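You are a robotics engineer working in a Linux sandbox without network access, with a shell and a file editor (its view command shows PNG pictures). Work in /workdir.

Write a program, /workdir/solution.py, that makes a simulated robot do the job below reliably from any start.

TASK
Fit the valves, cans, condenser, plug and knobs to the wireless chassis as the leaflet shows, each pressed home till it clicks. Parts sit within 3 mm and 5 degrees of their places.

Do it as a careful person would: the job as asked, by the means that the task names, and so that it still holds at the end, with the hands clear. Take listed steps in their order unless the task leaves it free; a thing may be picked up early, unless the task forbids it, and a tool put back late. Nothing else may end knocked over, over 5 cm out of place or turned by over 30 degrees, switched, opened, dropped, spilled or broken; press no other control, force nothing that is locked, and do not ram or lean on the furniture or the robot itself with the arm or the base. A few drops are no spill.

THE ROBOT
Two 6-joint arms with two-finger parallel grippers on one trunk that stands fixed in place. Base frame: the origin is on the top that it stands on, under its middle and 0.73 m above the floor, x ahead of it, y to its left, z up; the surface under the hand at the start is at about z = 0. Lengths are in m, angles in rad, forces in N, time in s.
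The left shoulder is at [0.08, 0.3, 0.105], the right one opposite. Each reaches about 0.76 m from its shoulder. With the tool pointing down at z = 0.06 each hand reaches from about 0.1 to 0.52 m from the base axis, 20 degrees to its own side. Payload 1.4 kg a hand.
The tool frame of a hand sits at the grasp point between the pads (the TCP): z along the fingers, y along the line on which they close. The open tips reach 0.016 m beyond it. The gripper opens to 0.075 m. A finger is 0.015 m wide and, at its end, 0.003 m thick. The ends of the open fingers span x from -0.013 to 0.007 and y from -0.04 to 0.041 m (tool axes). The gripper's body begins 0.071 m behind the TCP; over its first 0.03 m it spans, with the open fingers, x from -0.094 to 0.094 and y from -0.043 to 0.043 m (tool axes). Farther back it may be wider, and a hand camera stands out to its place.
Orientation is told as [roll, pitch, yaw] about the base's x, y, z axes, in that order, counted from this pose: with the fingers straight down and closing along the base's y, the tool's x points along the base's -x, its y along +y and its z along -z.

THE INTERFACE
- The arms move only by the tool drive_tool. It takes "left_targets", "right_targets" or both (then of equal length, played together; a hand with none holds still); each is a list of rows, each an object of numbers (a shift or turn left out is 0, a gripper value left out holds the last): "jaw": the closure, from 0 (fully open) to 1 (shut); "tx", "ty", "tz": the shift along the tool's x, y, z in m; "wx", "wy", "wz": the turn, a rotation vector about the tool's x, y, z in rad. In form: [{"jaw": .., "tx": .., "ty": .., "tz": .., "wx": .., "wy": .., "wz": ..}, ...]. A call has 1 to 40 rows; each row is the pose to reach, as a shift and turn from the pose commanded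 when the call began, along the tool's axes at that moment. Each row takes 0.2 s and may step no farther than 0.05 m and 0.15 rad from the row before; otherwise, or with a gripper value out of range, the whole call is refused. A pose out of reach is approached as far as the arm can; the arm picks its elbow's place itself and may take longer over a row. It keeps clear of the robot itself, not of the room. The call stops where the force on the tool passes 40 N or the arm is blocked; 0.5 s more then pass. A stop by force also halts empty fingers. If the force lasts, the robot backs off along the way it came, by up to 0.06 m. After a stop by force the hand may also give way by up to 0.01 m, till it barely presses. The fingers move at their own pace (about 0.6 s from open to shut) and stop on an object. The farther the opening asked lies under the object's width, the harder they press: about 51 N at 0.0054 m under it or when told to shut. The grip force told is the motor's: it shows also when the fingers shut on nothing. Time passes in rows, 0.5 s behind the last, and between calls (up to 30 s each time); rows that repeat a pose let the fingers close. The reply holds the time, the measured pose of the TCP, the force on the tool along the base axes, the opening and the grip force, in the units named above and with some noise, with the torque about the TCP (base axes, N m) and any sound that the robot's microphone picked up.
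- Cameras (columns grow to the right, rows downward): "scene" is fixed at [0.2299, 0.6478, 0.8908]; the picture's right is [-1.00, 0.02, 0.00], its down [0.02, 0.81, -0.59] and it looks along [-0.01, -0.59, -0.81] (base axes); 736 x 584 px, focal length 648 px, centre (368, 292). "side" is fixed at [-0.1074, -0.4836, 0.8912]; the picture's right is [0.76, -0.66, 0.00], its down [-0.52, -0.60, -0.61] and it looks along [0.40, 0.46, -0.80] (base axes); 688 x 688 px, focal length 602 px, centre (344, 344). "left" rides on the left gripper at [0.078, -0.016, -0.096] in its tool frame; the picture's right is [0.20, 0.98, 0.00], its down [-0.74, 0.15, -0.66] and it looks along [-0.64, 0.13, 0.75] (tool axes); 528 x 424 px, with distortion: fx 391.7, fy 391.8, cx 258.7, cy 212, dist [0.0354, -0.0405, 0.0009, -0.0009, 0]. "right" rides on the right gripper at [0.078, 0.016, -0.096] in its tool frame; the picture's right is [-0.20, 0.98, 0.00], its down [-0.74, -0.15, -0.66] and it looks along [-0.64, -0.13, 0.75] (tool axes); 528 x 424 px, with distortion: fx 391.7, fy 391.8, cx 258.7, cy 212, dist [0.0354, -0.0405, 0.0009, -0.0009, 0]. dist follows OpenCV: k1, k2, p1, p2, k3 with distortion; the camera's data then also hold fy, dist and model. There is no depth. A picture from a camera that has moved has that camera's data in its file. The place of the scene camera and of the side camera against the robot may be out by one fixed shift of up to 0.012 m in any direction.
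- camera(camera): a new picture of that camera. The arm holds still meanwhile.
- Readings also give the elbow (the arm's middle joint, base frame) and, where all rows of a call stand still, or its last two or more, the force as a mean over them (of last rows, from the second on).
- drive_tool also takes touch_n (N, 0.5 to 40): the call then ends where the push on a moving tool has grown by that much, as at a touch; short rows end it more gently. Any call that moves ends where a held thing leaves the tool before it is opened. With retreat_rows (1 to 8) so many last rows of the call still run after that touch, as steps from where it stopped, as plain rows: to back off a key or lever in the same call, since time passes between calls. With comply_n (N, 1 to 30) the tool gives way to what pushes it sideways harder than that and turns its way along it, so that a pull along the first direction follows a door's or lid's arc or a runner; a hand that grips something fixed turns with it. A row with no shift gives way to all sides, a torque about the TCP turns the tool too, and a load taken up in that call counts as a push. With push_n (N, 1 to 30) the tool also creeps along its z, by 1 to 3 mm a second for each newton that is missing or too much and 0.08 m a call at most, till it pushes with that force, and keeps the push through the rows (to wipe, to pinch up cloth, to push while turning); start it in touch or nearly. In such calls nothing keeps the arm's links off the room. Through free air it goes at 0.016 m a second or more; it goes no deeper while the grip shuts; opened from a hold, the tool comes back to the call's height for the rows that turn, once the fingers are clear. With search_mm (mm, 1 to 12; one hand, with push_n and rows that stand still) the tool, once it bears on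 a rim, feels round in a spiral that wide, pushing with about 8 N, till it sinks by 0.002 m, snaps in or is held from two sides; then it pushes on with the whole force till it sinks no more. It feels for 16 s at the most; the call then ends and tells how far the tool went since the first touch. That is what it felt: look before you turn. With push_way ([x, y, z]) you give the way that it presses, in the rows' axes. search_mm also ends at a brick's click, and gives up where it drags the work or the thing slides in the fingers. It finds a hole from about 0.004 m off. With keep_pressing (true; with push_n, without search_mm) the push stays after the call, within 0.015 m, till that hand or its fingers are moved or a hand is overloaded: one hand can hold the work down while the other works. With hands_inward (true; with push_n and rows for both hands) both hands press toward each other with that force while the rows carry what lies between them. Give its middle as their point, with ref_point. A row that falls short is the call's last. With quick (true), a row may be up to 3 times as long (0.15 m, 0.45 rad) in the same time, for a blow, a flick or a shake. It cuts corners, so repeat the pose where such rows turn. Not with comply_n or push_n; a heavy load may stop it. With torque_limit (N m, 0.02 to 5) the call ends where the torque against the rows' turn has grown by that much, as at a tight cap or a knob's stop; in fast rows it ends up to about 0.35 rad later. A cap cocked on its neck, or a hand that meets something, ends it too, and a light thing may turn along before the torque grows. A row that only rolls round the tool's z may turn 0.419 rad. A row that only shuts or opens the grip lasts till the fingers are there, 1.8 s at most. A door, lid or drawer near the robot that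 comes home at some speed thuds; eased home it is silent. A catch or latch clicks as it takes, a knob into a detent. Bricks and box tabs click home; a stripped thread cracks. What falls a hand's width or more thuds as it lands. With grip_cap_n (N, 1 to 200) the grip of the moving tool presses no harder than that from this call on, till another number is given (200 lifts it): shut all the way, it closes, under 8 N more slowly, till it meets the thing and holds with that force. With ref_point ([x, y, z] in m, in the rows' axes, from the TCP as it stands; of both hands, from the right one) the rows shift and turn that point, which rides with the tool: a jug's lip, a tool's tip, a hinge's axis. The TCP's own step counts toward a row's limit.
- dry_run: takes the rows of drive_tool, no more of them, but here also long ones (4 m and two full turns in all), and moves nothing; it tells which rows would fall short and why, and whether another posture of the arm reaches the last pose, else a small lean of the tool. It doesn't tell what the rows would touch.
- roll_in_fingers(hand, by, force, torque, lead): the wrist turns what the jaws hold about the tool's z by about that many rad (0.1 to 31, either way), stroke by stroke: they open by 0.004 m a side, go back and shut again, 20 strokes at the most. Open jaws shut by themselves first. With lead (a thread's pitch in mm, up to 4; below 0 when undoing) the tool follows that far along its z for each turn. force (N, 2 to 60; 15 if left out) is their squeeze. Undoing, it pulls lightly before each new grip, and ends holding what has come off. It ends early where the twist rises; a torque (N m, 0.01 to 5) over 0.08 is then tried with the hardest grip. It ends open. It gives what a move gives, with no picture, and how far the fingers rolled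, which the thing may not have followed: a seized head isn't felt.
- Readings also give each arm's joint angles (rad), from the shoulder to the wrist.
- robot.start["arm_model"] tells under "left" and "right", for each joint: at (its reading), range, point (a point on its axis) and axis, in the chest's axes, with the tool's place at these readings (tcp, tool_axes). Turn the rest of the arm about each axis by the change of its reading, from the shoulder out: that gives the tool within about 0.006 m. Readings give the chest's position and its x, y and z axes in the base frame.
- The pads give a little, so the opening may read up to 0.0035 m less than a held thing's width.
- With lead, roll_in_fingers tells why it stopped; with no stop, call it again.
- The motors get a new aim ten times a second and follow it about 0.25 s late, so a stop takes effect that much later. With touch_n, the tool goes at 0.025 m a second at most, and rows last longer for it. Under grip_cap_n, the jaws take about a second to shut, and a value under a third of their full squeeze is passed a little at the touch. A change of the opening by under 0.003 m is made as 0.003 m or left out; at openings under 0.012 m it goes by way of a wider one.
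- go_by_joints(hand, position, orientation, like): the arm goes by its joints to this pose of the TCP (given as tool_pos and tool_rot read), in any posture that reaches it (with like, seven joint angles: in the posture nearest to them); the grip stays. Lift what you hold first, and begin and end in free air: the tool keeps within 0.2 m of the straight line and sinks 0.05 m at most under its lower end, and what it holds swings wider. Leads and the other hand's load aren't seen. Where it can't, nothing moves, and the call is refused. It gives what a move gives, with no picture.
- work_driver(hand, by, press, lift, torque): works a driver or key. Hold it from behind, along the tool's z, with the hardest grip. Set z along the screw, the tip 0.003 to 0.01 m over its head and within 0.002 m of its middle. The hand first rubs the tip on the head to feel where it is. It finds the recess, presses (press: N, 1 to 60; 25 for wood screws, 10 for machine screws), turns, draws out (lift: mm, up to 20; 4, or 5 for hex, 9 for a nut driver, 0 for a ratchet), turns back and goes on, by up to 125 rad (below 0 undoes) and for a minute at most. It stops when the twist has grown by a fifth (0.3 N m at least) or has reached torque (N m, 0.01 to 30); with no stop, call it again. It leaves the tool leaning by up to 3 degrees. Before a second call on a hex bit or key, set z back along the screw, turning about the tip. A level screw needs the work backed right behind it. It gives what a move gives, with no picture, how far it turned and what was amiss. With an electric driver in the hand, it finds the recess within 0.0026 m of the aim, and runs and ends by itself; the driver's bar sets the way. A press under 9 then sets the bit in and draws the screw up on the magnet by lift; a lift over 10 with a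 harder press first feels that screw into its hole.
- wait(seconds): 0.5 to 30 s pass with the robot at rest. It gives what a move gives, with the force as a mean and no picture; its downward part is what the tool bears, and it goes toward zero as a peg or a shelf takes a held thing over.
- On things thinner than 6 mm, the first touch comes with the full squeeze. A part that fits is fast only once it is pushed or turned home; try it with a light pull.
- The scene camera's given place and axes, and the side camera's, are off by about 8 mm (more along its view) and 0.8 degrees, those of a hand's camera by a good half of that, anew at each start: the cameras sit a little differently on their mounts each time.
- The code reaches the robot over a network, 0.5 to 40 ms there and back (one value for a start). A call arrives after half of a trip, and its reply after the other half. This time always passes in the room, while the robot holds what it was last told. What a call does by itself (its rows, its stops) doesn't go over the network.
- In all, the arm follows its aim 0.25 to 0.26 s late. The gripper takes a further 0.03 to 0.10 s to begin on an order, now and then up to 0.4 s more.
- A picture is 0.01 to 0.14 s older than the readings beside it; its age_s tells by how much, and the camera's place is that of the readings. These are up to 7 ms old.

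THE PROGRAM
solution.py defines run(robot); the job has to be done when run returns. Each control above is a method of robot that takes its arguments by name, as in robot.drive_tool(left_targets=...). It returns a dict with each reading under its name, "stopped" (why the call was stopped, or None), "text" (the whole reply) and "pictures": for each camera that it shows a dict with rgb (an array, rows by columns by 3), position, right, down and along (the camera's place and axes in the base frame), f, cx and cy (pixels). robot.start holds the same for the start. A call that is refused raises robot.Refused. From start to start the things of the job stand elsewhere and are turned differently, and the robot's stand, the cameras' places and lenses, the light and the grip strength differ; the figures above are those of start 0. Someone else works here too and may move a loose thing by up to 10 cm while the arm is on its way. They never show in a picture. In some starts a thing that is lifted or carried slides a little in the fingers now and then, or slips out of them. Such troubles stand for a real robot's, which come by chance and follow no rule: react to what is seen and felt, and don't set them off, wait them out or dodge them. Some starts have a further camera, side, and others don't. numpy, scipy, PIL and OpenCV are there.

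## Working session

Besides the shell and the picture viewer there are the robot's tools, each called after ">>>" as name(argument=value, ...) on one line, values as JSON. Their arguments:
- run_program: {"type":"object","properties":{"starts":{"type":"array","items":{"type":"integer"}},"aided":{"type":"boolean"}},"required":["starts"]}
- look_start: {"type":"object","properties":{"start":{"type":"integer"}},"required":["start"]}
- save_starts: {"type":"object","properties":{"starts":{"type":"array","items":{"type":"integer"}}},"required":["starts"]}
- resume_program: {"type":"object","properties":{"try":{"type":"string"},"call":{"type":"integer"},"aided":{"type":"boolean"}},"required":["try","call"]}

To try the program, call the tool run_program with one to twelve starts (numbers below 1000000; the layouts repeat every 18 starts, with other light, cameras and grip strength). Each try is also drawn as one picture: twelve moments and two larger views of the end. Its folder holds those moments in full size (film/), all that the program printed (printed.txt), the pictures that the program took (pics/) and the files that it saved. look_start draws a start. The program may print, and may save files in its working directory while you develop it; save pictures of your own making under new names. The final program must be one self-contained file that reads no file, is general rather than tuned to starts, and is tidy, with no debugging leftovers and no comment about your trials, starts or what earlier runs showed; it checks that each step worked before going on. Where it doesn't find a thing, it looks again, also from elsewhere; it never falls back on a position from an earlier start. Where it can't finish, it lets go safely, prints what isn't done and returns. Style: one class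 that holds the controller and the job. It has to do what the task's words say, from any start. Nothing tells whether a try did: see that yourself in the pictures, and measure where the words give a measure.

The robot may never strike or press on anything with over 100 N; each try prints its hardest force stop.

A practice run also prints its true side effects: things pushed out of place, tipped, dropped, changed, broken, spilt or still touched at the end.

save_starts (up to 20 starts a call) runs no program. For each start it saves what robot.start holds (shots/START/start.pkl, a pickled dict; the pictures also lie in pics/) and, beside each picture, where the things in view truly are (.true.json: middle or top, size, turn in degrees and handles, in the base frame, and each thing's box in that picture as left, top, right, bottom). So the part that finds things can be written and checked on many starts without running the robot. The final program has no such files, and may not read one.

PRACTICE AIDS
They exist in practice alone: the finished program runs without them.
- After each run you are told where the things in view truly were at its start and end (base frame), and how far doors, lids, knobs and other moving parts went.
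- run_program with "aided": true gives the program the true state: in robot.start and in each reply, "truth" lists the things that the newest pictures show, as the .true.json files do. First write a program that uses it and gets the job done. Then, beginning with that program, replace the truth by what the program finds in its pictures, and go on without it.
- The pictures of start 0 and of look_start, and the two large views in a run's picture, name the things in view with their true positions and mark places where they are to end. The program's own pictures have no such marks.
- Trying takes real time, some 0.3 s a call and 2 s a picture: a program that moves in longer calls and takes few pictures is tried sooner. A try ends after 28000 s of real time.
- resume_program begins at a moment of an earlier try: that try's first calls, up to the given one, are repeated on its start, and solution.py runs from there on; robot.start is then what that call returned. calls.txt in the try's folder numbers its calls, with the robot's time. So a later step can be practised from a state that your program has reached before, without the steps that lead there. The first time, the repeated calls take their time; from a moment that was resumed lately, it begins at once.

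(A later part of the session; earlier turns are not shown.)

```bash
cd /workdir && cat off/sum.py; cat off/tr.py; cat off/fv.py; cat off/cu.py; cat off/sh.py
```

```text
import sys, re, glob
def num(s): return [float(x) for x in re.findall(r'-?\d+\.?\d*', s)]
verbose = len(sys.argv) > 2
for d in sorted(glob.glob(f'/workdir/runs/{sys.argv[1]}*'), key=lambda d: int(d.split('start')[-1])):
    L = open(d + '/out.txt').read().split('\n'); out = []; cur = None; tr = []
    for i, l in enumerate(L):
        body = re.sub(r'^ *[\d.]+ +\d+ c\d+ +', '', l); t = l.split()[0] if l.split() else ''
        if body.startswith('plan'): plan = body
        if body.startswith('PUT_IN'):
            w = body.split()[1:]; cur = dict(name=' '.join(w[:len(w) // 2]).replace(' valve', '').replace(' glass', ''), low=-1, F='-', rest=[], t=t, sl=re.search(r'cost (\S+) \((-?\d+)', plan).groups(), h=plan.split(' put')[0].split()[-1][0], fin='FAIL'); out.append(cur)
        if body.startswith('TROUBLE'): tr.append(t + ' ' + re.sub(r'Trouble|\(left hand\)|\(right hand\)|the commanded pose.*one', '', body[8:])[:150]); cur = None
        if body.startswith(('LOSE', 'SET_ASIDE', 'SEEK', 'IN_THE', 'FIND_CH')): tr.append(t + ' ' + body[:40])
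        if '!!' in l and 'blocked' not in l and 'limit at 40' not in l and 'left the tool' not in l or 'heard' in l and 'snap' not in l: tr.append(l[:130])
        if 'Traceback' in l: tr.append('CRASH')
        if cur is None: continue
        if body.startswith('LOWER'): cur['low'] += 1
        if body.startswith('SET_UPRIGHT'):
            m = [x for x in L[i:i + 6] if 'against seat' in x]
            if m:
                e = num(m[0].split('against seat')[1].split('mm')[0]); tt = re.search(r"TRUE', \[(.*?)\]", m[0]); cur['rest'].append('%.1f' % e[2] + ('/%.0f' % num(tt.group(1))[2] if tt else ''))
        if 'heard' in l and 'snap' in l: cur['F'] = (re.search(r'nudge F (\d+)', L[i + 1]) or re.search('(.)', '?')).group(1)
        if body.startswith('STANCE'): est = re.search(r'tilt (\S+)', body).group(1)
        if body.startswith('STANCE') and 'free' in body or body.startswith('FINAL'):
            tt = re.search(r"TRUE', \[(.*?)\], (\d+)", body); cur['fin'] = 'tilt ' + est + ('/%s off %.1f' % (tt.group(2), sum(x * x for x in num(tt.group(1))) ** .5) if tt else ''); cur = None
    print('==', d.split('/')[-1], [l for l in L if ' END ' in l][0].split('{')[0] if any(' END ' in l for l in L) else 'NO END')
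    for c in out:
        m = re.search(r'tilt (\S+?)(/(\d+))?( off (\S+))?$', c['fin']); odd = c['fin'] == 'FAIL' or c['low'] > 2 or float(m.group(1)) > 3 or m.group(3) and (int(m.group(3)) > 2 or float(m.group(5)) > 2.3)
        if verbose or odd: print('  %s %s %s c%s s%s rest %s F%s %s' % (c['t'], c['name'], c['h'], *c['sl'], ','.join(c['rest']), c['F'], c['fin']))
    for x in tr: print('  *', x)
    print('  F', ' '.join(c['F'] for c in out), '| lowerings', ''.join(str(c['low']) for c in out))
import sys,glob,pickle,numpy as np
d=sorted(glob.glob('/workdir/runs/'+sys.argv[1]+'*'))[-1]; L=pickle.load(open(d+'/log.pkl','rb')); last=None
for i,v in enumerate(L['views']):
    t=[(x['centre'],x.get('tilt')) for x in v['truth'] or [] if sys.argv[2] in x['name']]
    if t and int(sys.argv[3])<=i<=int(sys.argv[4]): print(i,v['time'],t)
from data import *
# usage: fv.py RUN x,y,z first last : crops of the views that show a point
d = sorted(glob.glob(f'/workdir/runs/{sys.argv[1]}*'))[-1]; at = np.array([float(x) for x in sys.argv[2].split(',')])
S, V = load(d=d, which=range(int(sys.argv[3]), int(sys.argv[4]))); ims = []; names = []
for v in V:
    restore(S, v)
    if shows(v, at) and norm(at - v.camera[:3, 3]) < 0.42: ims.append(crop(v, at, float(sys.argv[5]) if len(sys.argv) > 5 else 0.07, 260)); names.append(v.index)
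montage(ims[:15], 5, '/workdir/tmp/' + (sys.argv[6] if len(sys.argv) > 6 else 'm') + '.png', 1, names[:15]); print(names)
from data import *
a=sys.argv; d=sorted(glob.glob(f'/workdir/runs/{a[1]}*'))[-1]; vs=[int(x) for x in a[2].split(',')]
S,V=load(d=d,which=vs); ims=[]
for w in V:
    restore(S,w); name,g,seen=w.rec['seen'][int(a[4]) if len(a)>4 else 0]; sh=SHAPES[name]
    ims.append(crop(w,(seen@shift(z=sh.length/2))[:3,3],0.012+sh.length/2,480,[Record(shape=sh,pose=seen)]))
montage(ims,int(a[3]) if len(a)>3 else 4,'/workdir/tmp/m.png',1,vs)
from data import *
a=sys.argv; d=sorted(glob.glob(f'/workdir/runs/{a[1]}*'))[-1]
show(d,[int(x) for x in a[2].split(',')],int(a[3]) if len(a)>3 else 3,float(a[4]) if len(a)>4 else 1,plain=len(a)>5)
```

```bash
cd /workdir && python3 off/tr.py 034_start68 slim 139 400 | awk '{k=$3$4$5$6; if (k!=p) print; p=k}' | head -40
```

```text
139 1050.9 [([0.261, 0.048, 0.093], 1)]
140 1058.5 [([0.261, 0.049, 0.086], 1)]
250 2050.3 [([0.26, 0.049, 0.086], 0)]
255 2092.3 [([0.26, 0.048, 0.086], 2)]
256 2094.8 [([0.259, 0.046, 0.087], 5)]
264 2148.1 [([0.26, 0.045, 0.087], 6)]
276 2218.9 [([0.26, 0.045, 0.087], 5)]
```

View /workdir/runs/034_start68/film.png

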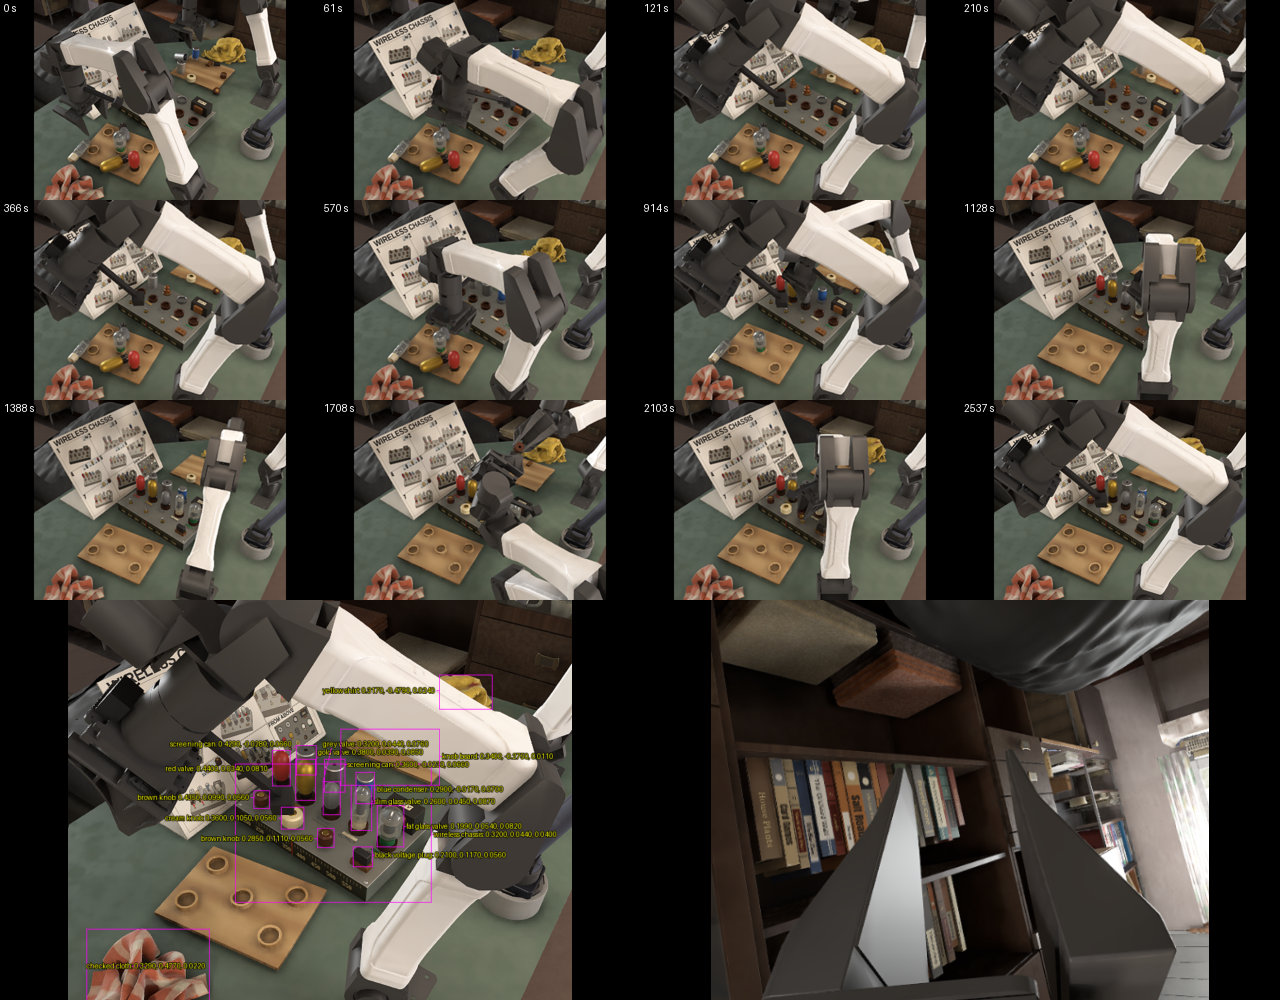

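```bash
cd /workdir && awk '$1>1660 && $1<2160' runs/034_start68/out.txt | grep -v "MB \|chassis off\|nudge F 0" | cut -c1-210 | head -230
```

```text
1667.2  2160 c820     jaws right 45.0 -> 45.7 0.1
1669.5  2162 c821     see v216 brown knob rating 0.81 n 105 moved [-1.4 0.5 1.8 mm | -3.1 0.4 0.0 deg] tilt 142.4 ('T', [-7, 0, 0], 36)
1671.9  2163 c823     settle [-2.2 -0.8 -1.4 mm | -2.4 0.6 1.1 deg] -> [-0.7 0.4 0.8 mm | 0.2 0.0 -0.0 deg] 2
1674.5  2165 c825     settle [-0.5 1.2 -0.6 mm | -0.1 0.0 0.1 deg] -> [-0.4 0.8 0.4 mm | -0.0 0.1 -0.2 deg] 1
1674.5  2165 c825     see v217 brown knob rating 0.79 n 115 moved [0.0 0.5 0.4 mm | -3.1 0.1 0.0 deg] tilt 141.8 ('T', [-8, -1, 0], 36)
1675.8  2166 c826     settle [-0.5 -0.5 -0.0 mm | -2.9 0.2 0.7 deg] -> [-0.6 -0.1 1.3 mm | 0.0 0.2 0.1 deg] 1
1677.3  2167 c827     settle [0.3 0.5 1.3 mm | 0.3 0.1 0.3 deg] -> [0.3 0.5 1.3 mm | 0.3 0.1 0.3 deg] 0
1678.8  2168 c828     settle [-0.3 0.2 1.2 mm | 0.1 0.1 0.3 deg] -> [-0.3 0.2 1.2 mm | 0.1 0.1 0.3 deg] 0
1680.3  2170 c829     jaws right 0.0 -> 25.8 57.6
1682.6  2173 c831    BACK_OUT right
1682.6  2173 c831    see v218 brown knob rating 0.82 n 79 moved [0.4 0.3 0.9 mm | 0.1 -6.5 0.0 deg] tilt 148.1 ('T', [-6, -1, -2], 38)
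1682.6  2180 c831   plan brown knob right pass cost 2.7 (-167, 4) w 27.3 (20, 15)
1682.6  2180 c831   PASS_ON brown knob
1697.6  2197 c833    see v219 brown knob rating 0.85 n 80 moved [-0.2 -0.2 0.4 mm | -0.1 -1.1 0.2 deg] tilt 91.7 ('T', [-5, 3, 1], 135)
1697.6  2197 c833    TAKE left brown knob
1699.1  2198 c834     jaws left 45.0 -> 45.3 0.1
1705.5  2206 c837     see v220 brown knob rating 0.69 n 143 moved [-4.9 -1.9 -1.1 mm | -1.7 -1.1 -0.0 deg] tilt 91.5 ('T', [-3, 2, -3], 135)
1707.8  2209 c839     settle [0.3 -3.7 -4.0 mm | -1.4 -1.4 0.1 deg] -> [-1.0 -0.7 -0.4 mm | -0.0 0.3 0.4 deg] 2
1713.8  2215 c844     settle [-1.1 -1.2 -1.3 mm | 0.2 -0.2 0.3 deg] -> [-0.6 1.5 -0.1 mm | -0.1 0.1 -0.2 deg] 4
1713.8  2216 c844     see v221 brown knob rating 0.72 n 150 moved [1.7 1.2 0.9 mm | -0.9 -4.5 0.0 deg] tilt 94.5 ('T', [-2, 3, 0], 135)
1718.4  2221 c848     settle [1.3 -0.2 -1.0 mm | -4.2 -0.7 1.4 deg] -> [0.3 -0.0 -1.0 mm | 0.0 0.0 -0.0 deg] 4
1723.2  2226 c852     settle [1.6 1.1 -1.7 mm | 0.1 -0.1 -0.2 deg] -> [-0.4 0.4 -1.3 mm | 0.1 -0.4 -0.0 deg] 3
1725.8  2229 c854     settle [0.9 1.6 -0.2 mm | -0.1 -0.3 -0.3 deg] -> [0.0 -0.2 -0.2 mm | 0.3 -0.5 0.3 deg] 1
1727.5  2231 c855     jaws left 0.0 -> 19.8 57.9
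1727.5  2231 c855  TROUBLE Trouble('the grip on the brown knob is wrong') take:1790 < pass_on:1830 < work_on:2064
1727.5  2231 c855  RECOVER
1731.1  2236 c858   jaws left 29.8 -> 29.8 0.0
1731.1  2236 c858   BACK_OUT left
1734.3  2240 c860   BACK_OUT right
1734.3  2240 c860  WORK_ON brown knob
1734.3  2247 c860   plan brown knob right pass cost 2.5 (-168, 3) w 27.5 (20, 15)
1734.3  2247 c860   PASS_ON brown knob
1749.8  2264 c863    see v222 brown knob rating 0.81 n 92 moved [-0.6 0.7 -1.2 mm | -0.3 -7.8 0.0 deg] tilt 84.6 ('T', [-2, 0, 1], 147)
1749.8  2270 c863   plan brown knob right pass cost 2.6 (-176, 4) w 27.5 (20, 19)
1749.8  2270 c863   PASS_ON brown knob
1758.6  2280 c864    see v223 brown knob rating 0.85 n 84 moved [0.3 0.2 -0.2 mm | 0.5 -1.7 -0.1 deg] tilt 86.5 ('T', [-5, 0, 1], 170)
1758.6  2280 c864    TAKE left brown knob
1760.3  2281 c865     jaws left 45.0 -> 44.9 0.1
1766.3  2289 c867     see v224 brown knob rating 0.68 n 145 moved [-0.7 0.6 0.4 mm | 0.8 1.2 -0.0 deg] tilt 85.3 ('T', [-3, 1, 1], 170)
1766.3  2289 c867     settle [0.6 0.5 0.7 mm | 1.0 1.1 -0.1 deg] -> [0.6 0.5 0.7 mm | 1.0 1.1 -0.1 deg] 0
1769.1  2292 c869     settle [1.1 -0.1 1.8 mm | -0.0 0.2 0.2 deg] -> [-0.3 -0.0 -0.1 mm | -0.1 -0.1 -0.1 deg] 1
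1769.1  2292 c869     see v225 brown knob rating 0.72 n 144 moved [-0.2 -0.4 -0.8 mm | 2.1 -0.8 -0.0 deg] tilt 86.1 ('T', [-4, 0, 1], 170)
1771.6  2295 c871     settle [-2.6 -0.8 -1.6 mm | -0.9 1.9 0.1 deg] -> [-1.2 -0.0 -0.7 mm | 0.5 -0.9 -0.0 deg] 2
1777.6  2302 c876     settle [1.5 -1.8 1.8 mm | -0.0 0.1 0.5 deg] -> [-0.4 0.3 -1.7 mm | -0.4 -0.2 0.1 deg] 4
1781.3  2306 c879     settle [0.3 -1.1 1.3 mm | 0.1 0.0 0.1 deg] -> [0.2 0.3 0.1 mm | -0.2 0.1 -0.0 deg] 2
1782.8  2309 c880     jaws left 0.0 -> 19.8 57.9
1782.8  2309 c880  TROUBLE Trouble('the grip on the brown knob is wrong') take:1790 < pass_on:1830 < work_on:2064
1782.8  2309 c880  RECOVER
1785.9  2314 c882   jaws left 29.6 -> 29.7 0.1
1785.9  2314 c882   BACK_OUT left
1788.9  2318 c884   BACK_OUT right
1788.9  2318 c884  WORK_ON brown knob
1788.9  2324 c884   plan brown knob right pass cost 2.6 (-177, 5) w 27.3 (20, 19)
1788.9  2324 c884   PASS_ON brown knob
1805.7  2348 c888    see v226 brown knob rating 0.87 n 80 moved [-0.2 -0.4 -0.8 mm | 0.3 -2.1 -0.0 deg] tilt 82.0 ('T', [-1, 1, 0], 120)
1805.7  2348 c888    TAKE left brown knob
1807.4  2350 c889     jaws left 45.0 -> 44.7 0.0
1812.8  2357 c891     see v227 brown knob rating 0.66 n 137 moved [-2.0 0.7 0.8 mm | 1.3 -1.9 0.0 deg] tilt 81.8 ('T', [-3, 1, -2], 120)
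1814.1  2359 c892     settle [-3.0 -2.7 0.7 mm | -1.7 0.9 1.1 deg] -> [-1.0 0.5 0.4 mm | 0.1 -0.0 0.0 deg] 1
1815.7  2361 c893     settle [-0.3 0.6 -0.3 mm | -0.3 -0.1 -0.2 deg] -> [-0.3 0.6 -0.3 mm | -0.3 -0.1 -0.2 deg] 0
1815.7  2362 c893     see v228 brown knob rating 0.66 n 145 moved [-0.5 -0.1 -0.5 mm | 3.3 -0.6 0.0 deg] tilt 79.3 ('T', [-3, 0, -3], 120)
1817.1  2363 c894     settle [-3.2 0.2 -0.4 mm | -1.0 3.2 0.1 deg] -> [-0.4 0.6 -0.7 mm | -0.4 0.0 0.6 deg] 1
1818.6  2365 c895     settle [0.8 0.4 -1.0 mm | -0.2 0.1 0.2 deg] -> [0.8 0.4 -1.0 mm | -0.2 0.1 0.2 deg] 0
1821.2  2368 c897     settle [1.6 -0.0 0.9 mm | -0.2 -0.0 0.1 deg] -> [0.2 0.3 -0.4 mm | -0.1 -0.2 -0.1 deg] 1
1822.9  2371 c898     jaws left 0.0 -> 19.5 57.8
1822.9  2371 c898  TROUBLE Trouble('the grip on the brown knob is wrong') take:1790 < pass_on:1830 < work_on:2064
1822.9  2371 c898  RECOVER
1826.6  2377 c901   jaws left 29.5 -> 29.5 0.0
1826.6  2377 c901   BACK_OUT left
1829.9  2381 c903   BACK_OUT right
1829.9  2381 c903  WORK_ON brown knob
1829.9  2381 c903   SET_ASIDE brown knob
1843.5  2399 c907    see v229 brown knob rating 0.90 n 75 moved [0.1 -0.1 -0.2 mm | -0.1 0.1 0.0 deg] tilt 179.6 ('T', [-7, -2, -1], 86)
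1845.1  2401 c908    LOWER right
1847.3  2404 c910     settle [-0.3 1.0 -1.4 mm | -0.3 0.0 -0.0 deg] -> [-0.4 0.4 -0.1 mm | -0.3 -0.4 0.2 deg] 2
1851.0  2408 c913    jaws right 45.3 -> 44.7 0.1
1851.0  2408 c913    BACK_OUT right
1853.4  2409 c914   INSPECT brown knob
1870.5  2421 c919    accept brown knob rating 0.78 [ 0.168  -0.4079  0.0109] tilt 174 votes 0.0 moved 2.8
1870.5  2434 c919   plan brown knob right pass cost 2.5 (-170, -3) w 27.0 (20, 15)
1870.5  2434 c919   PICK brown knob
1870.5  2434 c919    TAKE right brown knob
1884.5  2441 c920     jaws right 45.0 -> 44.9 0.0
1888.7  2444 c921     see v233 brown knob rating 0.70 n 105 moved [1.3 -2.4 0.5 mm | -12.5 -2.5 -0.1 deg] tilt 161.2 ('T', [-4, -1, -4], 90)
1890.8  2445 c922     settle [14.7 10.1 -0.5 mm | 5.9 -11.2 -0.6 deg] -> [0.7 1.1 -0.7 mm | -0.1 0.3 -0.2 deg] 1
1892.3  2446 c923     settle [-0.2 -0.0 0.4 mm | 0.0 0.1 -0.2 deg] -> [-0.2 -0.0 0.4 mm | 0.0 0.1 -0.2 deg] 0
1892.3  2447 c923     see v234 brown knob rating 0.74 n 102 moved [-1.8 1.1 2.7 mm | -1.7 -4.4 -0.0 deg] tilt 158.4 ('T', [-6, 1, -6], 90)
1893.6  2452 c924     settle [-1.3 1.8 -2.2 mm | 4.7 -0.4 -1.0 deg] -> [-0.3 -0.3 0.0 mm | -0.1 -0.0 -0.2 deg] 1
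1895.1  2466 c925     settle [0.1 0.8 -0.4 mm | -0.1 0.2 0.2 deg] -> [0.1 0.8 -0.4 mm | -0.1 0.2 0.2 deg] 0
1898.8  2503 c928     settle [0.3 0.9 -1.5 mm | -0.4 0.3 -0.1 deg] -> [0.3 0.8 -1.5 mm | -0.4 0.3 0.0 deg] 2
1900.5  2523 c929     jaws right 0.0 -> 19.5 57.9
1900.5  2523 c929  TROUBLE Trouble('the grip on the brown knob is wrong') take:1790 < pick:1819 < work_on:2056
1900.5  2523 c929  RECOVER
1902.8  2549 c931   BACK_OUT left
1905.0  2572 c933   jaws right 29.5 -> 29.5 0.1
1905.0  2572 c933   BACK_OUT right
1907.5  2599 c934  WORK_ON brown knob
1907.5  2599 c934   INSPECT brown knob
1922.3  2611 c938    accept brown knob rating 0.81 [ 0.1666 -0.4076  0.0107] tilt 175 votes 0.0 moved 1.5
1922.3  2623 c938   plan brown knob right pass cost 2.6 (-160, -2) w 27.0 (0, 20)
1922.3  2623 c938   PICK brown knob
1922.3  2623 c938    TAKE right brown knob
1936.2  2630 c939     jaws right 43.0 -> 43.5 0.1
1941.8  2634 c941     see v238 brown knob rating 0.82 n 103 moved [2.5 -0.1 -0.9 mm | 0.7 -1.9 -0.0 deg] tilt 175.8 ('T', [-6, -3, -1], 88)
1943.1  2635 c942     settle [5.7 -3.8 0.2 mm | -0.0 -1.9 0.1 deg] -> [0.7 -1.1 1.2 mm | 0.1 -0.2 -0.0 deg] 1
1945.7  2636 c944     settle [2.5 -0.8 1.5 mm | 0.4 0.3 0.0 deg] -> [0.2 0.6 -0.1 mm | -0.5 -0.3 0.4 deg] 1
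1945.7  2637 c944     see v239 brown knob rating 0.79 n 112 moved [0.2 0.9 0.4 mm | 3.4 1.1 0.0 deg] tilt 172.2 ('T', [-7, -3, -2], 88)
1947.1  2638 c945     settle [2.3 2.5 -1.0 mm | 2.8 -1.0 -0.7 deg] -> [1.7 0.1 0.4 mm | 0.3 -0.0 0.0 deg] 1
1949.8  2639 c947     settle [2.0 -0.8 0.4 mm | 0.1 0.1 -0.3 deg] -> [-0.3 0.5 0.1 mm | -0.5 -0.1 0.7 deg] 1
1952.4  2641 c949     settle [1.3 -1.4 0.9 mm | -0.0 0.3 -0.1 deg] -> [0.6 0.3 0.3 mm | -0.5 0.1 0.4 deg] 1
1953.9  2642 c950     jaws right 0.0 -> 29.8 57.9
1956.2  2644 c952    BACK_OUT right
1957.5  2646 c953    see v240 brown knob rating 0.76 n 125 moved [-1.9 0.1 -1.0 mm | -1.4 6.3 0.6 deg] tilt 167.1 ('T', [-7, -2, -1], 89)
1957.5  2653 c953   plan brown knob right pass cost 2.4 (-154, 0) w 31.3 (20, 15)
1957.5  2653 c953   PASS_ON brown knob
1968.8  2663 c954    see v241 brown knob rating 0.86 n 122 moved [-0.2 0.1 0.6 mm | -0.5 0.6 0.2 deg] tilt 96.2 ('T', [-2, 0, -2], 72)
1968.8  2663 c954    TAKE left brown knob
1970.6  2664 c955     jaws left 45.0 -> 45.4 0.0
1976.6  2670 c957     see v242 brown knob rating 0.68 n 153 moved [-3.3 -4.3 0.9 mm | 2.0 3.5 -0.0 deg] tilt 96.2 ('T', [-3, 1, 1], 72)
1979.1  2673 c959     settle [7.0 3.4 -3.5 mm | -1.9 -3.4 0.7 deg] -> [0.7 0.8 -0.6 mm | -0.9 0.2 0.1 deg] 2
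1980.6  2674 c960     settle [0.6 0.4 0.8 mm | 0.1 0.1 0.3 deg] -> [0.6 0.4 0.8 mm | 0.1 0.1 0.3 deg] 0
1980.6  2675 c960     see v243 brown knob rating 0.67 n 160 moved [0.3 -0.1 1.1 mm | 1.8 1.1 -0.0 deg] tilt 95.3 ('T', [-2, 2, 1], 72)
1981.9  2676 c961     settle [3.1 -0.5 1.5 mm | 0.2 -1.8 0.4 deg] -> [-1.4 -1.1 -0.6 mm | -0.4 -0.3 0.6 deg] 1
1985.6  2680 c964     settle [1.1 -2.0 1.1 mm | 0.1 0.2 0.3 deg] -> [0.7 0.0 -1.2 mm | -0.4 0.6 0.1 deg] 2
1988.2  2682 c966     settle [1.0 -0.8 0.7 mm | 0.1 0.0 0.1 deg] -> [-0.2 0.1 0.5 mm | -0.2 -0.4 -0.2 deg] 1
1989.8  2684 c967     jaws left 0.0 -> 29.7 57.8
1991.3  2685 c969    jaws right 49.3 -> 48.9 0.0
1993.6  2687 c970    BACK_OUT right
1998.8  2693 c972    see v244 brown knob rating 0.72 n 171 moved [0.8 1.7 -0.9 mm | 0.7 1.8 -0.4 deg] tilt 94.9 ('T', [-3, 3, -2], 72)
1998.8  2693 c972   plan brown knob left put cost 0.1 (22, 14) w 31.2 None
1998.8  2693 c972   PUT_IN brown knob brown knob
2008.7  2705 c974    see v245 brown knob rating 0.62 n 165 moved [0.3 0.5 -0.1 mm | 0.4 0.3 -0.1 deg] tilt 1.0 ('T', [-1, 0, 1], 99)
2008.7  2705 c974    part against seat [-0.7 -2.3 35.5 mm | 0.2 1.6 -0.2 deg] ('TRUE', [3.8, -0.4, 35.0], 99, 0.071, 195)
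2011.2  2708 c976    settle [-1.1 -2.1 0.0 mm | 0.2 1.6 -0.2 deg] -> [0.5 -0.4 -0.4 mm | 0.0 -0.1 0.5 deg] 2
2013.7  2710 c978    settle [-1.0 0.1 -1.4 mm | -0.1 0.2 0.1 deg] -> [-0.4 0.4 -1.0 mm | 0.1 -0.1 -0.3 deg] 1
2013.7  2710 c978    FEEL_RIM left brown knob
2013.7  2711 c978     see v246 brown knob rating 0.63 n 165 moved [-0.1 0.3 0.3 mm | 0.9 -1.7 -0.3 deg] tilt 2.2 ('T', [-3, -1, 1], 101)
2013.7  2711 c978     part against seat [0.1 1.3 19.7 mm | -1.4 -0.2 -0.1 deg] ('TRUE', [1.1, -3.7, 19.0], 101, 0.055, 192)
2013.7  2711 c978     LOWER left
2017.3  2714 c981      settle [-3.8 -1.8 1.9 mm | -1.4 -0.2 -0.1 deg] -> [0.5 0.0 -0.2 mm | -0.1 -0.1 0.6 deg] 3
2020.7  2719 c984     nudge F 6 000000 went [-0.1  0.1  0. ] z 63.0 [-0.2, -0.5, 4.8]
2020.7  2720 c984     see v247 brown knob rating 0.65 n 165 moved [-0.2 -0.1 0.2 mm | -0.1 4.5 0.2 deg] tilt 3.7 ('T', [-2, -1, 0], 100)
2020.7  2720 c984     part against seat [2.5 4.2 16.8 mm | 3.9 2.0 0.1 deg] ('TRUE', [-2.0, -2.9, 16.0], 100, 0.052, 194)
2020.7  2720 c984     see v247 brown knob rating 0.65 n 165 moved [2.2 -0.3 1.9 mm | 0.0 -26.6 0.0 deg] tilt 22.9 ('T', [-4, -8, -2], 100)
2020.7  2721 c984     see v247 brown knob rating 0.65 n 157 moved [-0.1 -0.2 -0.1 mm | 0.0 -1.5 -0.0 deg] tilt 24.4 ('T', [-5, -13, -4], 100)
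2026.7  2728 c986    see v248 brown knob rating 0.65 n 166 moved [1.5 -0.6 1.3 mm | -0.1 -7.0 -0.0 deg] tilt 7.3 ('T', [-5, -11, -8], 83)
2026.7  2728 c986    part against seat [-1.4 -2.3 17.9 mm | -6.3 -3.2 -0.3 deg] ('TRUE', [3.8, -12.5, 26.0], 83, 0.062, 218)
2026.7  2728 c986    LOWER left
2029.7  2731 c988     settle [-1.5 -2.3 2.1 mm | -6.3 -3.2 -0.3 deg] -> [-0.6 0.3 0.5 mm | 0.0 -0.3 -0.6 deg] 2
2036.4  2739 c994    nudge F 6 000000 went [-0.7 -0.2 -0.4] z 50.9 [0.5, 0.9, 4.7]
2036.4  2739 c994    SET_UPRIGHT left brown knob
2036.4  2740 c994     see v249 brown knob rating 0.59 n 164 moved [0.4 0.5 0.2 mm | 0.8 -0.8 0.2 deg] tilt 1.6 ('T', [-4, -10, -11], 79)
2036.4  2740 c994     part against seat [-1.3 -0.7 4.9 mm | -1.1 0.4 0.4 deg] ('TRUE', [3.7, -10.5, 15.0], 79, 0.05, 222)
2036.4  2740 c994     see v249 brown knob rating 0.59 n 155 moved [-0.2 0.2 -0.3 mm | 0.7 -1.3 0.0 deg] tilt 1.7 ('T', [-3, -10, -11], 79)
2036.4  2740 c994     STANCE brown knob held [-0.2 0.2 4.6 mm | -0.5 -1.0 0.0 deg] tilt 1.1 ('TRUE', [3.7, -10.5, 15.0], 79, 0.05, 222)
2036.4  2740 c994    FORCE_TILL_HEARD left
2037.8  2742 c995     nudge F 11 000000 went [-0.3 -1.3 -0.5] z 49.9 [1.6, 0.3, 9.6]
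2038.9  2744 c996     nudge F 15 000000 went [-2.8 -1.8 -1.6] z 48.4 [1.3, 0.9, 13.3]
2040.0  2747 c997     nudge F 18 000000 went [-2.2 -1.  -1.4] z 47.1 [1.5, 1.8, 17.8]
2041.1  2749 c998     nudge F 21 000000 went [-1.2 -0.9 -1.1] z 46.1 [0.0, 3.9, 18.1]
2042.2  2751 c999     nudge F 24 000000 went [-2.  -0.9 -1.8] z 44.4 [0.6, 3.5, 21.8]
2043.4  2753 c1000     nudge F 27 000000 went [-0.6 -0.2 -0.8] z 43.6 [-0.2, 3.7, 23.8]
2044.5  2755 c1001     nudge F 30 000000 went [-1.2  1.6 -3.6] z 39.9 [0.1, 3.0, 26.3]
2045.6  2757 c1002     nudge F 33 000000 went [-0.4  0.  -0.7] z 39.2 [0.3, 3.3, 31.2]
2050.3  2765 c1005    see v250 brown knob rating 0.64 n 166 moved [-0.2 -0.1 -0.2 mm | 0.0 0.5 0.1 deg] tilt 0.3 ('T', [-4, -9, -10], 79)
2050.3  2765 c1005    part against seat [-0.5 -0.4 18.7 mm | 0.2 0.5 -0.2 deg] ('TRUE', [2.7, -10.6, 29.0], 79, 0.064, 222)
2050.3  2765 c1005    LOWER left
2055.1  2769 c1009     settle [-0.6 -0.4 2.9 mm | 0.2 0.5 -0.2 deg] -> [-0.1 -0.0 0.4 mm | 0.1 0.0 0.3 deg] 4
2061.7  2778 c1015    nudge F 6 000000 went [-0.5 -0.8 -0.1] z 51.7 [0.5, 0.5, 6.1]
2061.7  2778 c1015    SET_UPRIGHT left brown knob
2061.7  2779 c1015     see v251 brown knob rating 0.62 n 161 moved [0.3 0.4 0.1 mm | 0.4 -0.1 0.0 deg] tilt 0.3 ('T', [-4, -10, -10], 79)
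2061.7  2779 c1015     part against seat [-0.8 1.2 5.7 mm | 0.1 0.4 0.2 deg] ('TRUE', [2.7, -10.6, 15.0], 79, 0.051, 222)
2061.7  2779 c1015     see v251 brown knob rating 0.62 n 160 moved [-0.4 0.4 -0.6 mm | -2.1 0.1 0.0 deg] tilt 2.4 ('T', [-4, -10, -11], 79)
2061.7  2779 c1015     STANCE brown knob held [-0.4 0.4 5.2 mm | -2.0 0.5 0.0 deg] tilt 2.1 ('TRUE', [2.7, -10.6, 15.0], 79, 0.051, 222)
2063.2  2781 c1016     nudge F 6 -+00+- went [-0.1 -1.4  1.3] z 52.3 [0.5, 3.7, 6.7]
2064.3  2783 c1017     nudge F 6 -0+0++ went [-0.  -0.1  0.1] z 52.4 [4.3, -0.8, 10.5]
2064.3  2784 c1017     see v252 brown knob rating 0.62 n 162 moved [-0.0 0.1 -0.1 mm | 0.2 0.4 0.1 deg] tilt 1.6 ('T', [-3, -10, -11], 79)
2064.3  2784 c1017     part against seat [-0.6 1.0 6.7 mm | 1.8 0.1 1.2 deg] ('TRUE', [3.7, -10.5, 17.0], 79, 0.052, 223)
2064.3  2784 c1017     see v252 brown knob rating 0.62 n 161 moved [-0.3 0.2 -0.4 mm | -1.9 -0.2 0.0 deg] tilt 0.6 ('T', [-3, -11, -11], 79)
2064.3  2784 c1017     STANCE brown knob held [-0.3 0.2 6.4 mm | -0.1 -0.1 -0.0 deg] tilt 0.1 ('TRUE', [3.7, -10.5, 17.0], 79, 0.052, 223)
2064.3  2784 c1017    FORCE_TILL_HEARD left
2065.7  2786 c1018     nudge F 11 000000 went [ 0.2 -1.2 -0.2] z 51.9 [1.6, -1.4, 10.8]
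2066.8  2787 c1019     nudge F 15 000000 went [-0.2  0.2 -0.1] z 51.8 [1.0, 0.3, 14.2]
2067.9  2789 c1020     nudge F 18 000000 went [ 0.1 -0.5 -0.1] z 51.7 [0.2, 1.8, 16.6]
2069.1  2791 c1021     nudge F 21 000000 went [-0.4  0.2 -0.2] z 51.5 [2.2, 0.9, 20.4]
2070.2  2793 c1022     nudge F 24 000000 went [-5.  -2.7 -3.3] z 48.3 [2.6, 4.6, 22.4]
2071.3  2795 c1023     nudge F 27 000000 went [-5.3 -2.1 -4.3] z 44.2 [1.1, 5.0, 23.9]
2072.4  2797 c1024     nudge F 30 000000 went [-1.3  1.5 -3.3] z 40.9 [1.9, 2.4, 26.2]
2073.5  2799 c1025     nudge F 33 000000 went [-0.1 -0.  -1.2] z 39.8 [1.0, 3.0, 30.3]
2078.2  2807 c1028    see v253 brown knob rating 0.62 n 161 moved [-0.1 -0.1 -0.1 mm | -0.1 0.7 0.1 deg] tilt 0.8 ('T', [-3, -10, -9], 80)
2078.2  2807 c1028    part against seat [-1.8 -0.3 19.2 mm | 1.0 0.5 -0.2 deg] ('TRUE', [4.7, -11.4, 29.0], 80, 0.065, 222)
2078.2  2807 c1028    LOWER left
2082.9  2811 c1032     settle [-2.0 -0.2 3.4 mm | 1.0 0.5 -0.2 deg] -> [-0.2 0.1 0.8 mm | -0.1 0.7 0.1 deg] 4
2089.8  2819 c1038    nudge F 6 000000 went [-0.4 -0.4 -0. ] z 50.4 [0.4, 0.3, 4.9]
2089.8  2819 c1038    SET_UPRIGHT left brown knob
2089.8  2820 c1038     see v254 brown knob rating 0.61 n 158 moved [0.6 0.4 0.3 mm | 0.5 -1.5 -0.0 deg] tilt 2.1 ('T', [-3, -10, -10], 80)
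2089.8  2820 c1038     part against seat [-1.1 0.7 4.3 mm | -1.7 -0.0 0.4 deg] ('TRUE', [3.7, -11.5, 14.0], 80, 0.049, 223)
2089.8  2820 c1038     see v254 brown knob rating 0.62 n 157 moved [-0.6 0.0 -0.5 mm | -1.4 -0.3 0.0 deg] tilt 3.5 ('T', [-3, -11, -11], 80)
2089.8  2820 c1038     STANCE brown knob held [-0.6 -0.0 3.8 mm | -3.1 -0.3 0.0 deg] tilt 3.1 ('TRUE', [3.7, -11.5, 14.0], 80, 0.049, 223)
2091.2  2822 c1039     nudge F 6 -+00+- went [ 0.7 -1.   2.7] z 52.3 [0.2, 4.6, 9.1]
2092.3  2824 c1040     nudge F 6 -+0+++ went [-0.1 -0.2  0.4] z 52.7 [-0.6, 5.2, 8.5]
2092.3  2825 c1040     see v255 brown knob rating 0.64 n 157 moved [0.3 0.3 0.1 mm | 0.4 -0.7 -0.0 deg] tilt 1.1 ('T', [-4, -9, -11], 80)
2092.3  2825 c1040     part against seat [-0.0 1.7 7.0 mm | 0.3 -0.9 1.3 deg] ('TRUE', [2.7, -10.6, 17.0], 80, 0.053, 223)
2092.3  2825 c1040     see v255 brown knob rating 0.64 n 159 moved [-0.2 0.5 0.1 mm | -4.0 0.6 -0.0 deg] tilt 4.1 ('T', [-4, -10, -11], 80)
2092.3  2825 c1040     STANCE brown knob held [-0.2 0.5 7.1 mm | -3.7 -0.3 -0.0 deg] tilt 3.8 ('TRUE', [2.7, -10.6, 17.0], 80, 0.053, 223)
2093.7  2827 c1041     nudge F 6 -+00+- went [ 1.  -3.7  3.2] z 55.4 [-0.7, 5.5, 9.5]
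2094.8  2829 c1042     nudge F 6 -+0++0 went [-0.3 -0.1 -0.1] z 55.4 [-0.4, 5.4, 7.6]
2094.8  2830 c1042     see v256 brown knob rating 0.61 n 156 moved [0.5 0.2 0.3 mm | 0.6 -1.6 0.0 deg] tilt 2.8 ('T', [-3, -9, -11], 81)
2094.8  2830 c1042     part against seat [3.0 0.7 9.9 mm | 1.7 -2.2 1.9 deg] ('TRUE', [2.4, -7.6, 20.0], 81, 0.056, 223)
2097.7  2834 c1044    see v257 brown knob rating 0.64 n 158 moved [-0.3 0.0 -0.2 mm | 0.8 0.0 0.2 deg] tilt 0.8 ('T', [-3, -9, -9], 79)
2097.7  2834 c1044    part against seat [-1.4 -0.8 18.4 mm | -0.5 0.8 0.2 deg] ('TRUE', [4.7, -10.4, 28.0], 79, 0.064, 223)
2097.7  2834 c1044    LOWER left
2103.5  2839 c1049     settle [-3.0 0.1 2.6 mm | -0.5 0.8 0.2 deg] -> [0.4 -0.1 0.0 mm | -0.3 0.5 0.7 deg] 5
2109.0  2847 c1054    nudge F 6 000000 went [-0.8 -1.4 -0.5] z 54.3 [1.2, -0.8, 5.4]
2109.0  2847 c1054    SET_UPRIGHT left brown knob
2109.0  2847 c1054     see v258 brown knob rating 0.63 n 161 moved [-0.4 -0.5 -0.3 mm | -0.2 0.5 -0.1 deg] tilt 1.2 ('T', [-4, -10, -10], 80)
2109.0  2847 c1054     part against seat [3.0 -1.5 8.2 mm | -0.2 -0.7 0.6 deg] ('TRUE', [2.3, -6.6, 18.0], 80, 0.054, 222)
2109.0  2847 c1054     see v258 brown knob rating 0.63 n 167 moved [0.8 0.3 3.6 mm | 0.4 0.5 -0.0 deg] tilt 0.5 ('T', [-4, -7, -7], 80)
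2109.0  2847 c1054     STANCE brown knob held [0.8 0.3 11.8 mm | 0.2 -0.2 0.0 deg] tilt 0.2 ('TRUE', [2.3, -6.6, 18.0], 80, 0.054, 222)
2109.0  2847 c1054    FORCE_TILL_HEARD left
2110.5  2849 c1055     nudge F 11 000000 went [ 0.8 -0.8  0.1] z 53.8 [2.4, -1.5, 11.9]
2111.6  2851 c1056     nudge F 15 000000 went [-0.1 -0.  -0.4] z 53.4 [-0.9, 2.6, 13.9]
2112.7  2853 c1057     nudge F 18 000000 went [-0.3  0.1 -0.6] z 52.8 [-0.8, 1.3, 15.1]
2113.8  2854 c1058     nudge F 21 000000 went [-0.2 -0.4 -0.1] z 52.7 [1.3, -1.4, 21.1]
2114.9  2856 c1059     nudge F 24 000000 went [-0.1 -0.  -0.4] z 52.3 [1.7, -0.1, 23.2]
2116.1  2858 c1060     nudge F 27 000000 went [-0.9  0.5 -1.2] z 51.1 [1.2, 0.2, 24.7]
2117.2  2859 c1061     nudge F 30 000000 went [-0.6  0.4 -1.6] z 49.4 [0.5, -0.4, 27.2]
2118.3  2861 c1062     nudge F 33 000000 went [ 0.1  0.6 -1.5] z 47.9 [0.3, 0.1, 28.6]
2123.1  2869 c1065    see v259 brown knob rating 0.63 n 159 moved [0.3 0.2 0.2 mm | 0.1 -0.5 -0.1 deg] tilt 0.5 ('T', [-3, -9, -9], 80)
2123.1  2869 c1065    part against seat [-2.6 0.6 17.3 mm | -0.3 0.2 0.1 deg] ('TRUE', [4.8, -12.4, 27.0], 80, 0.063, 222)
```

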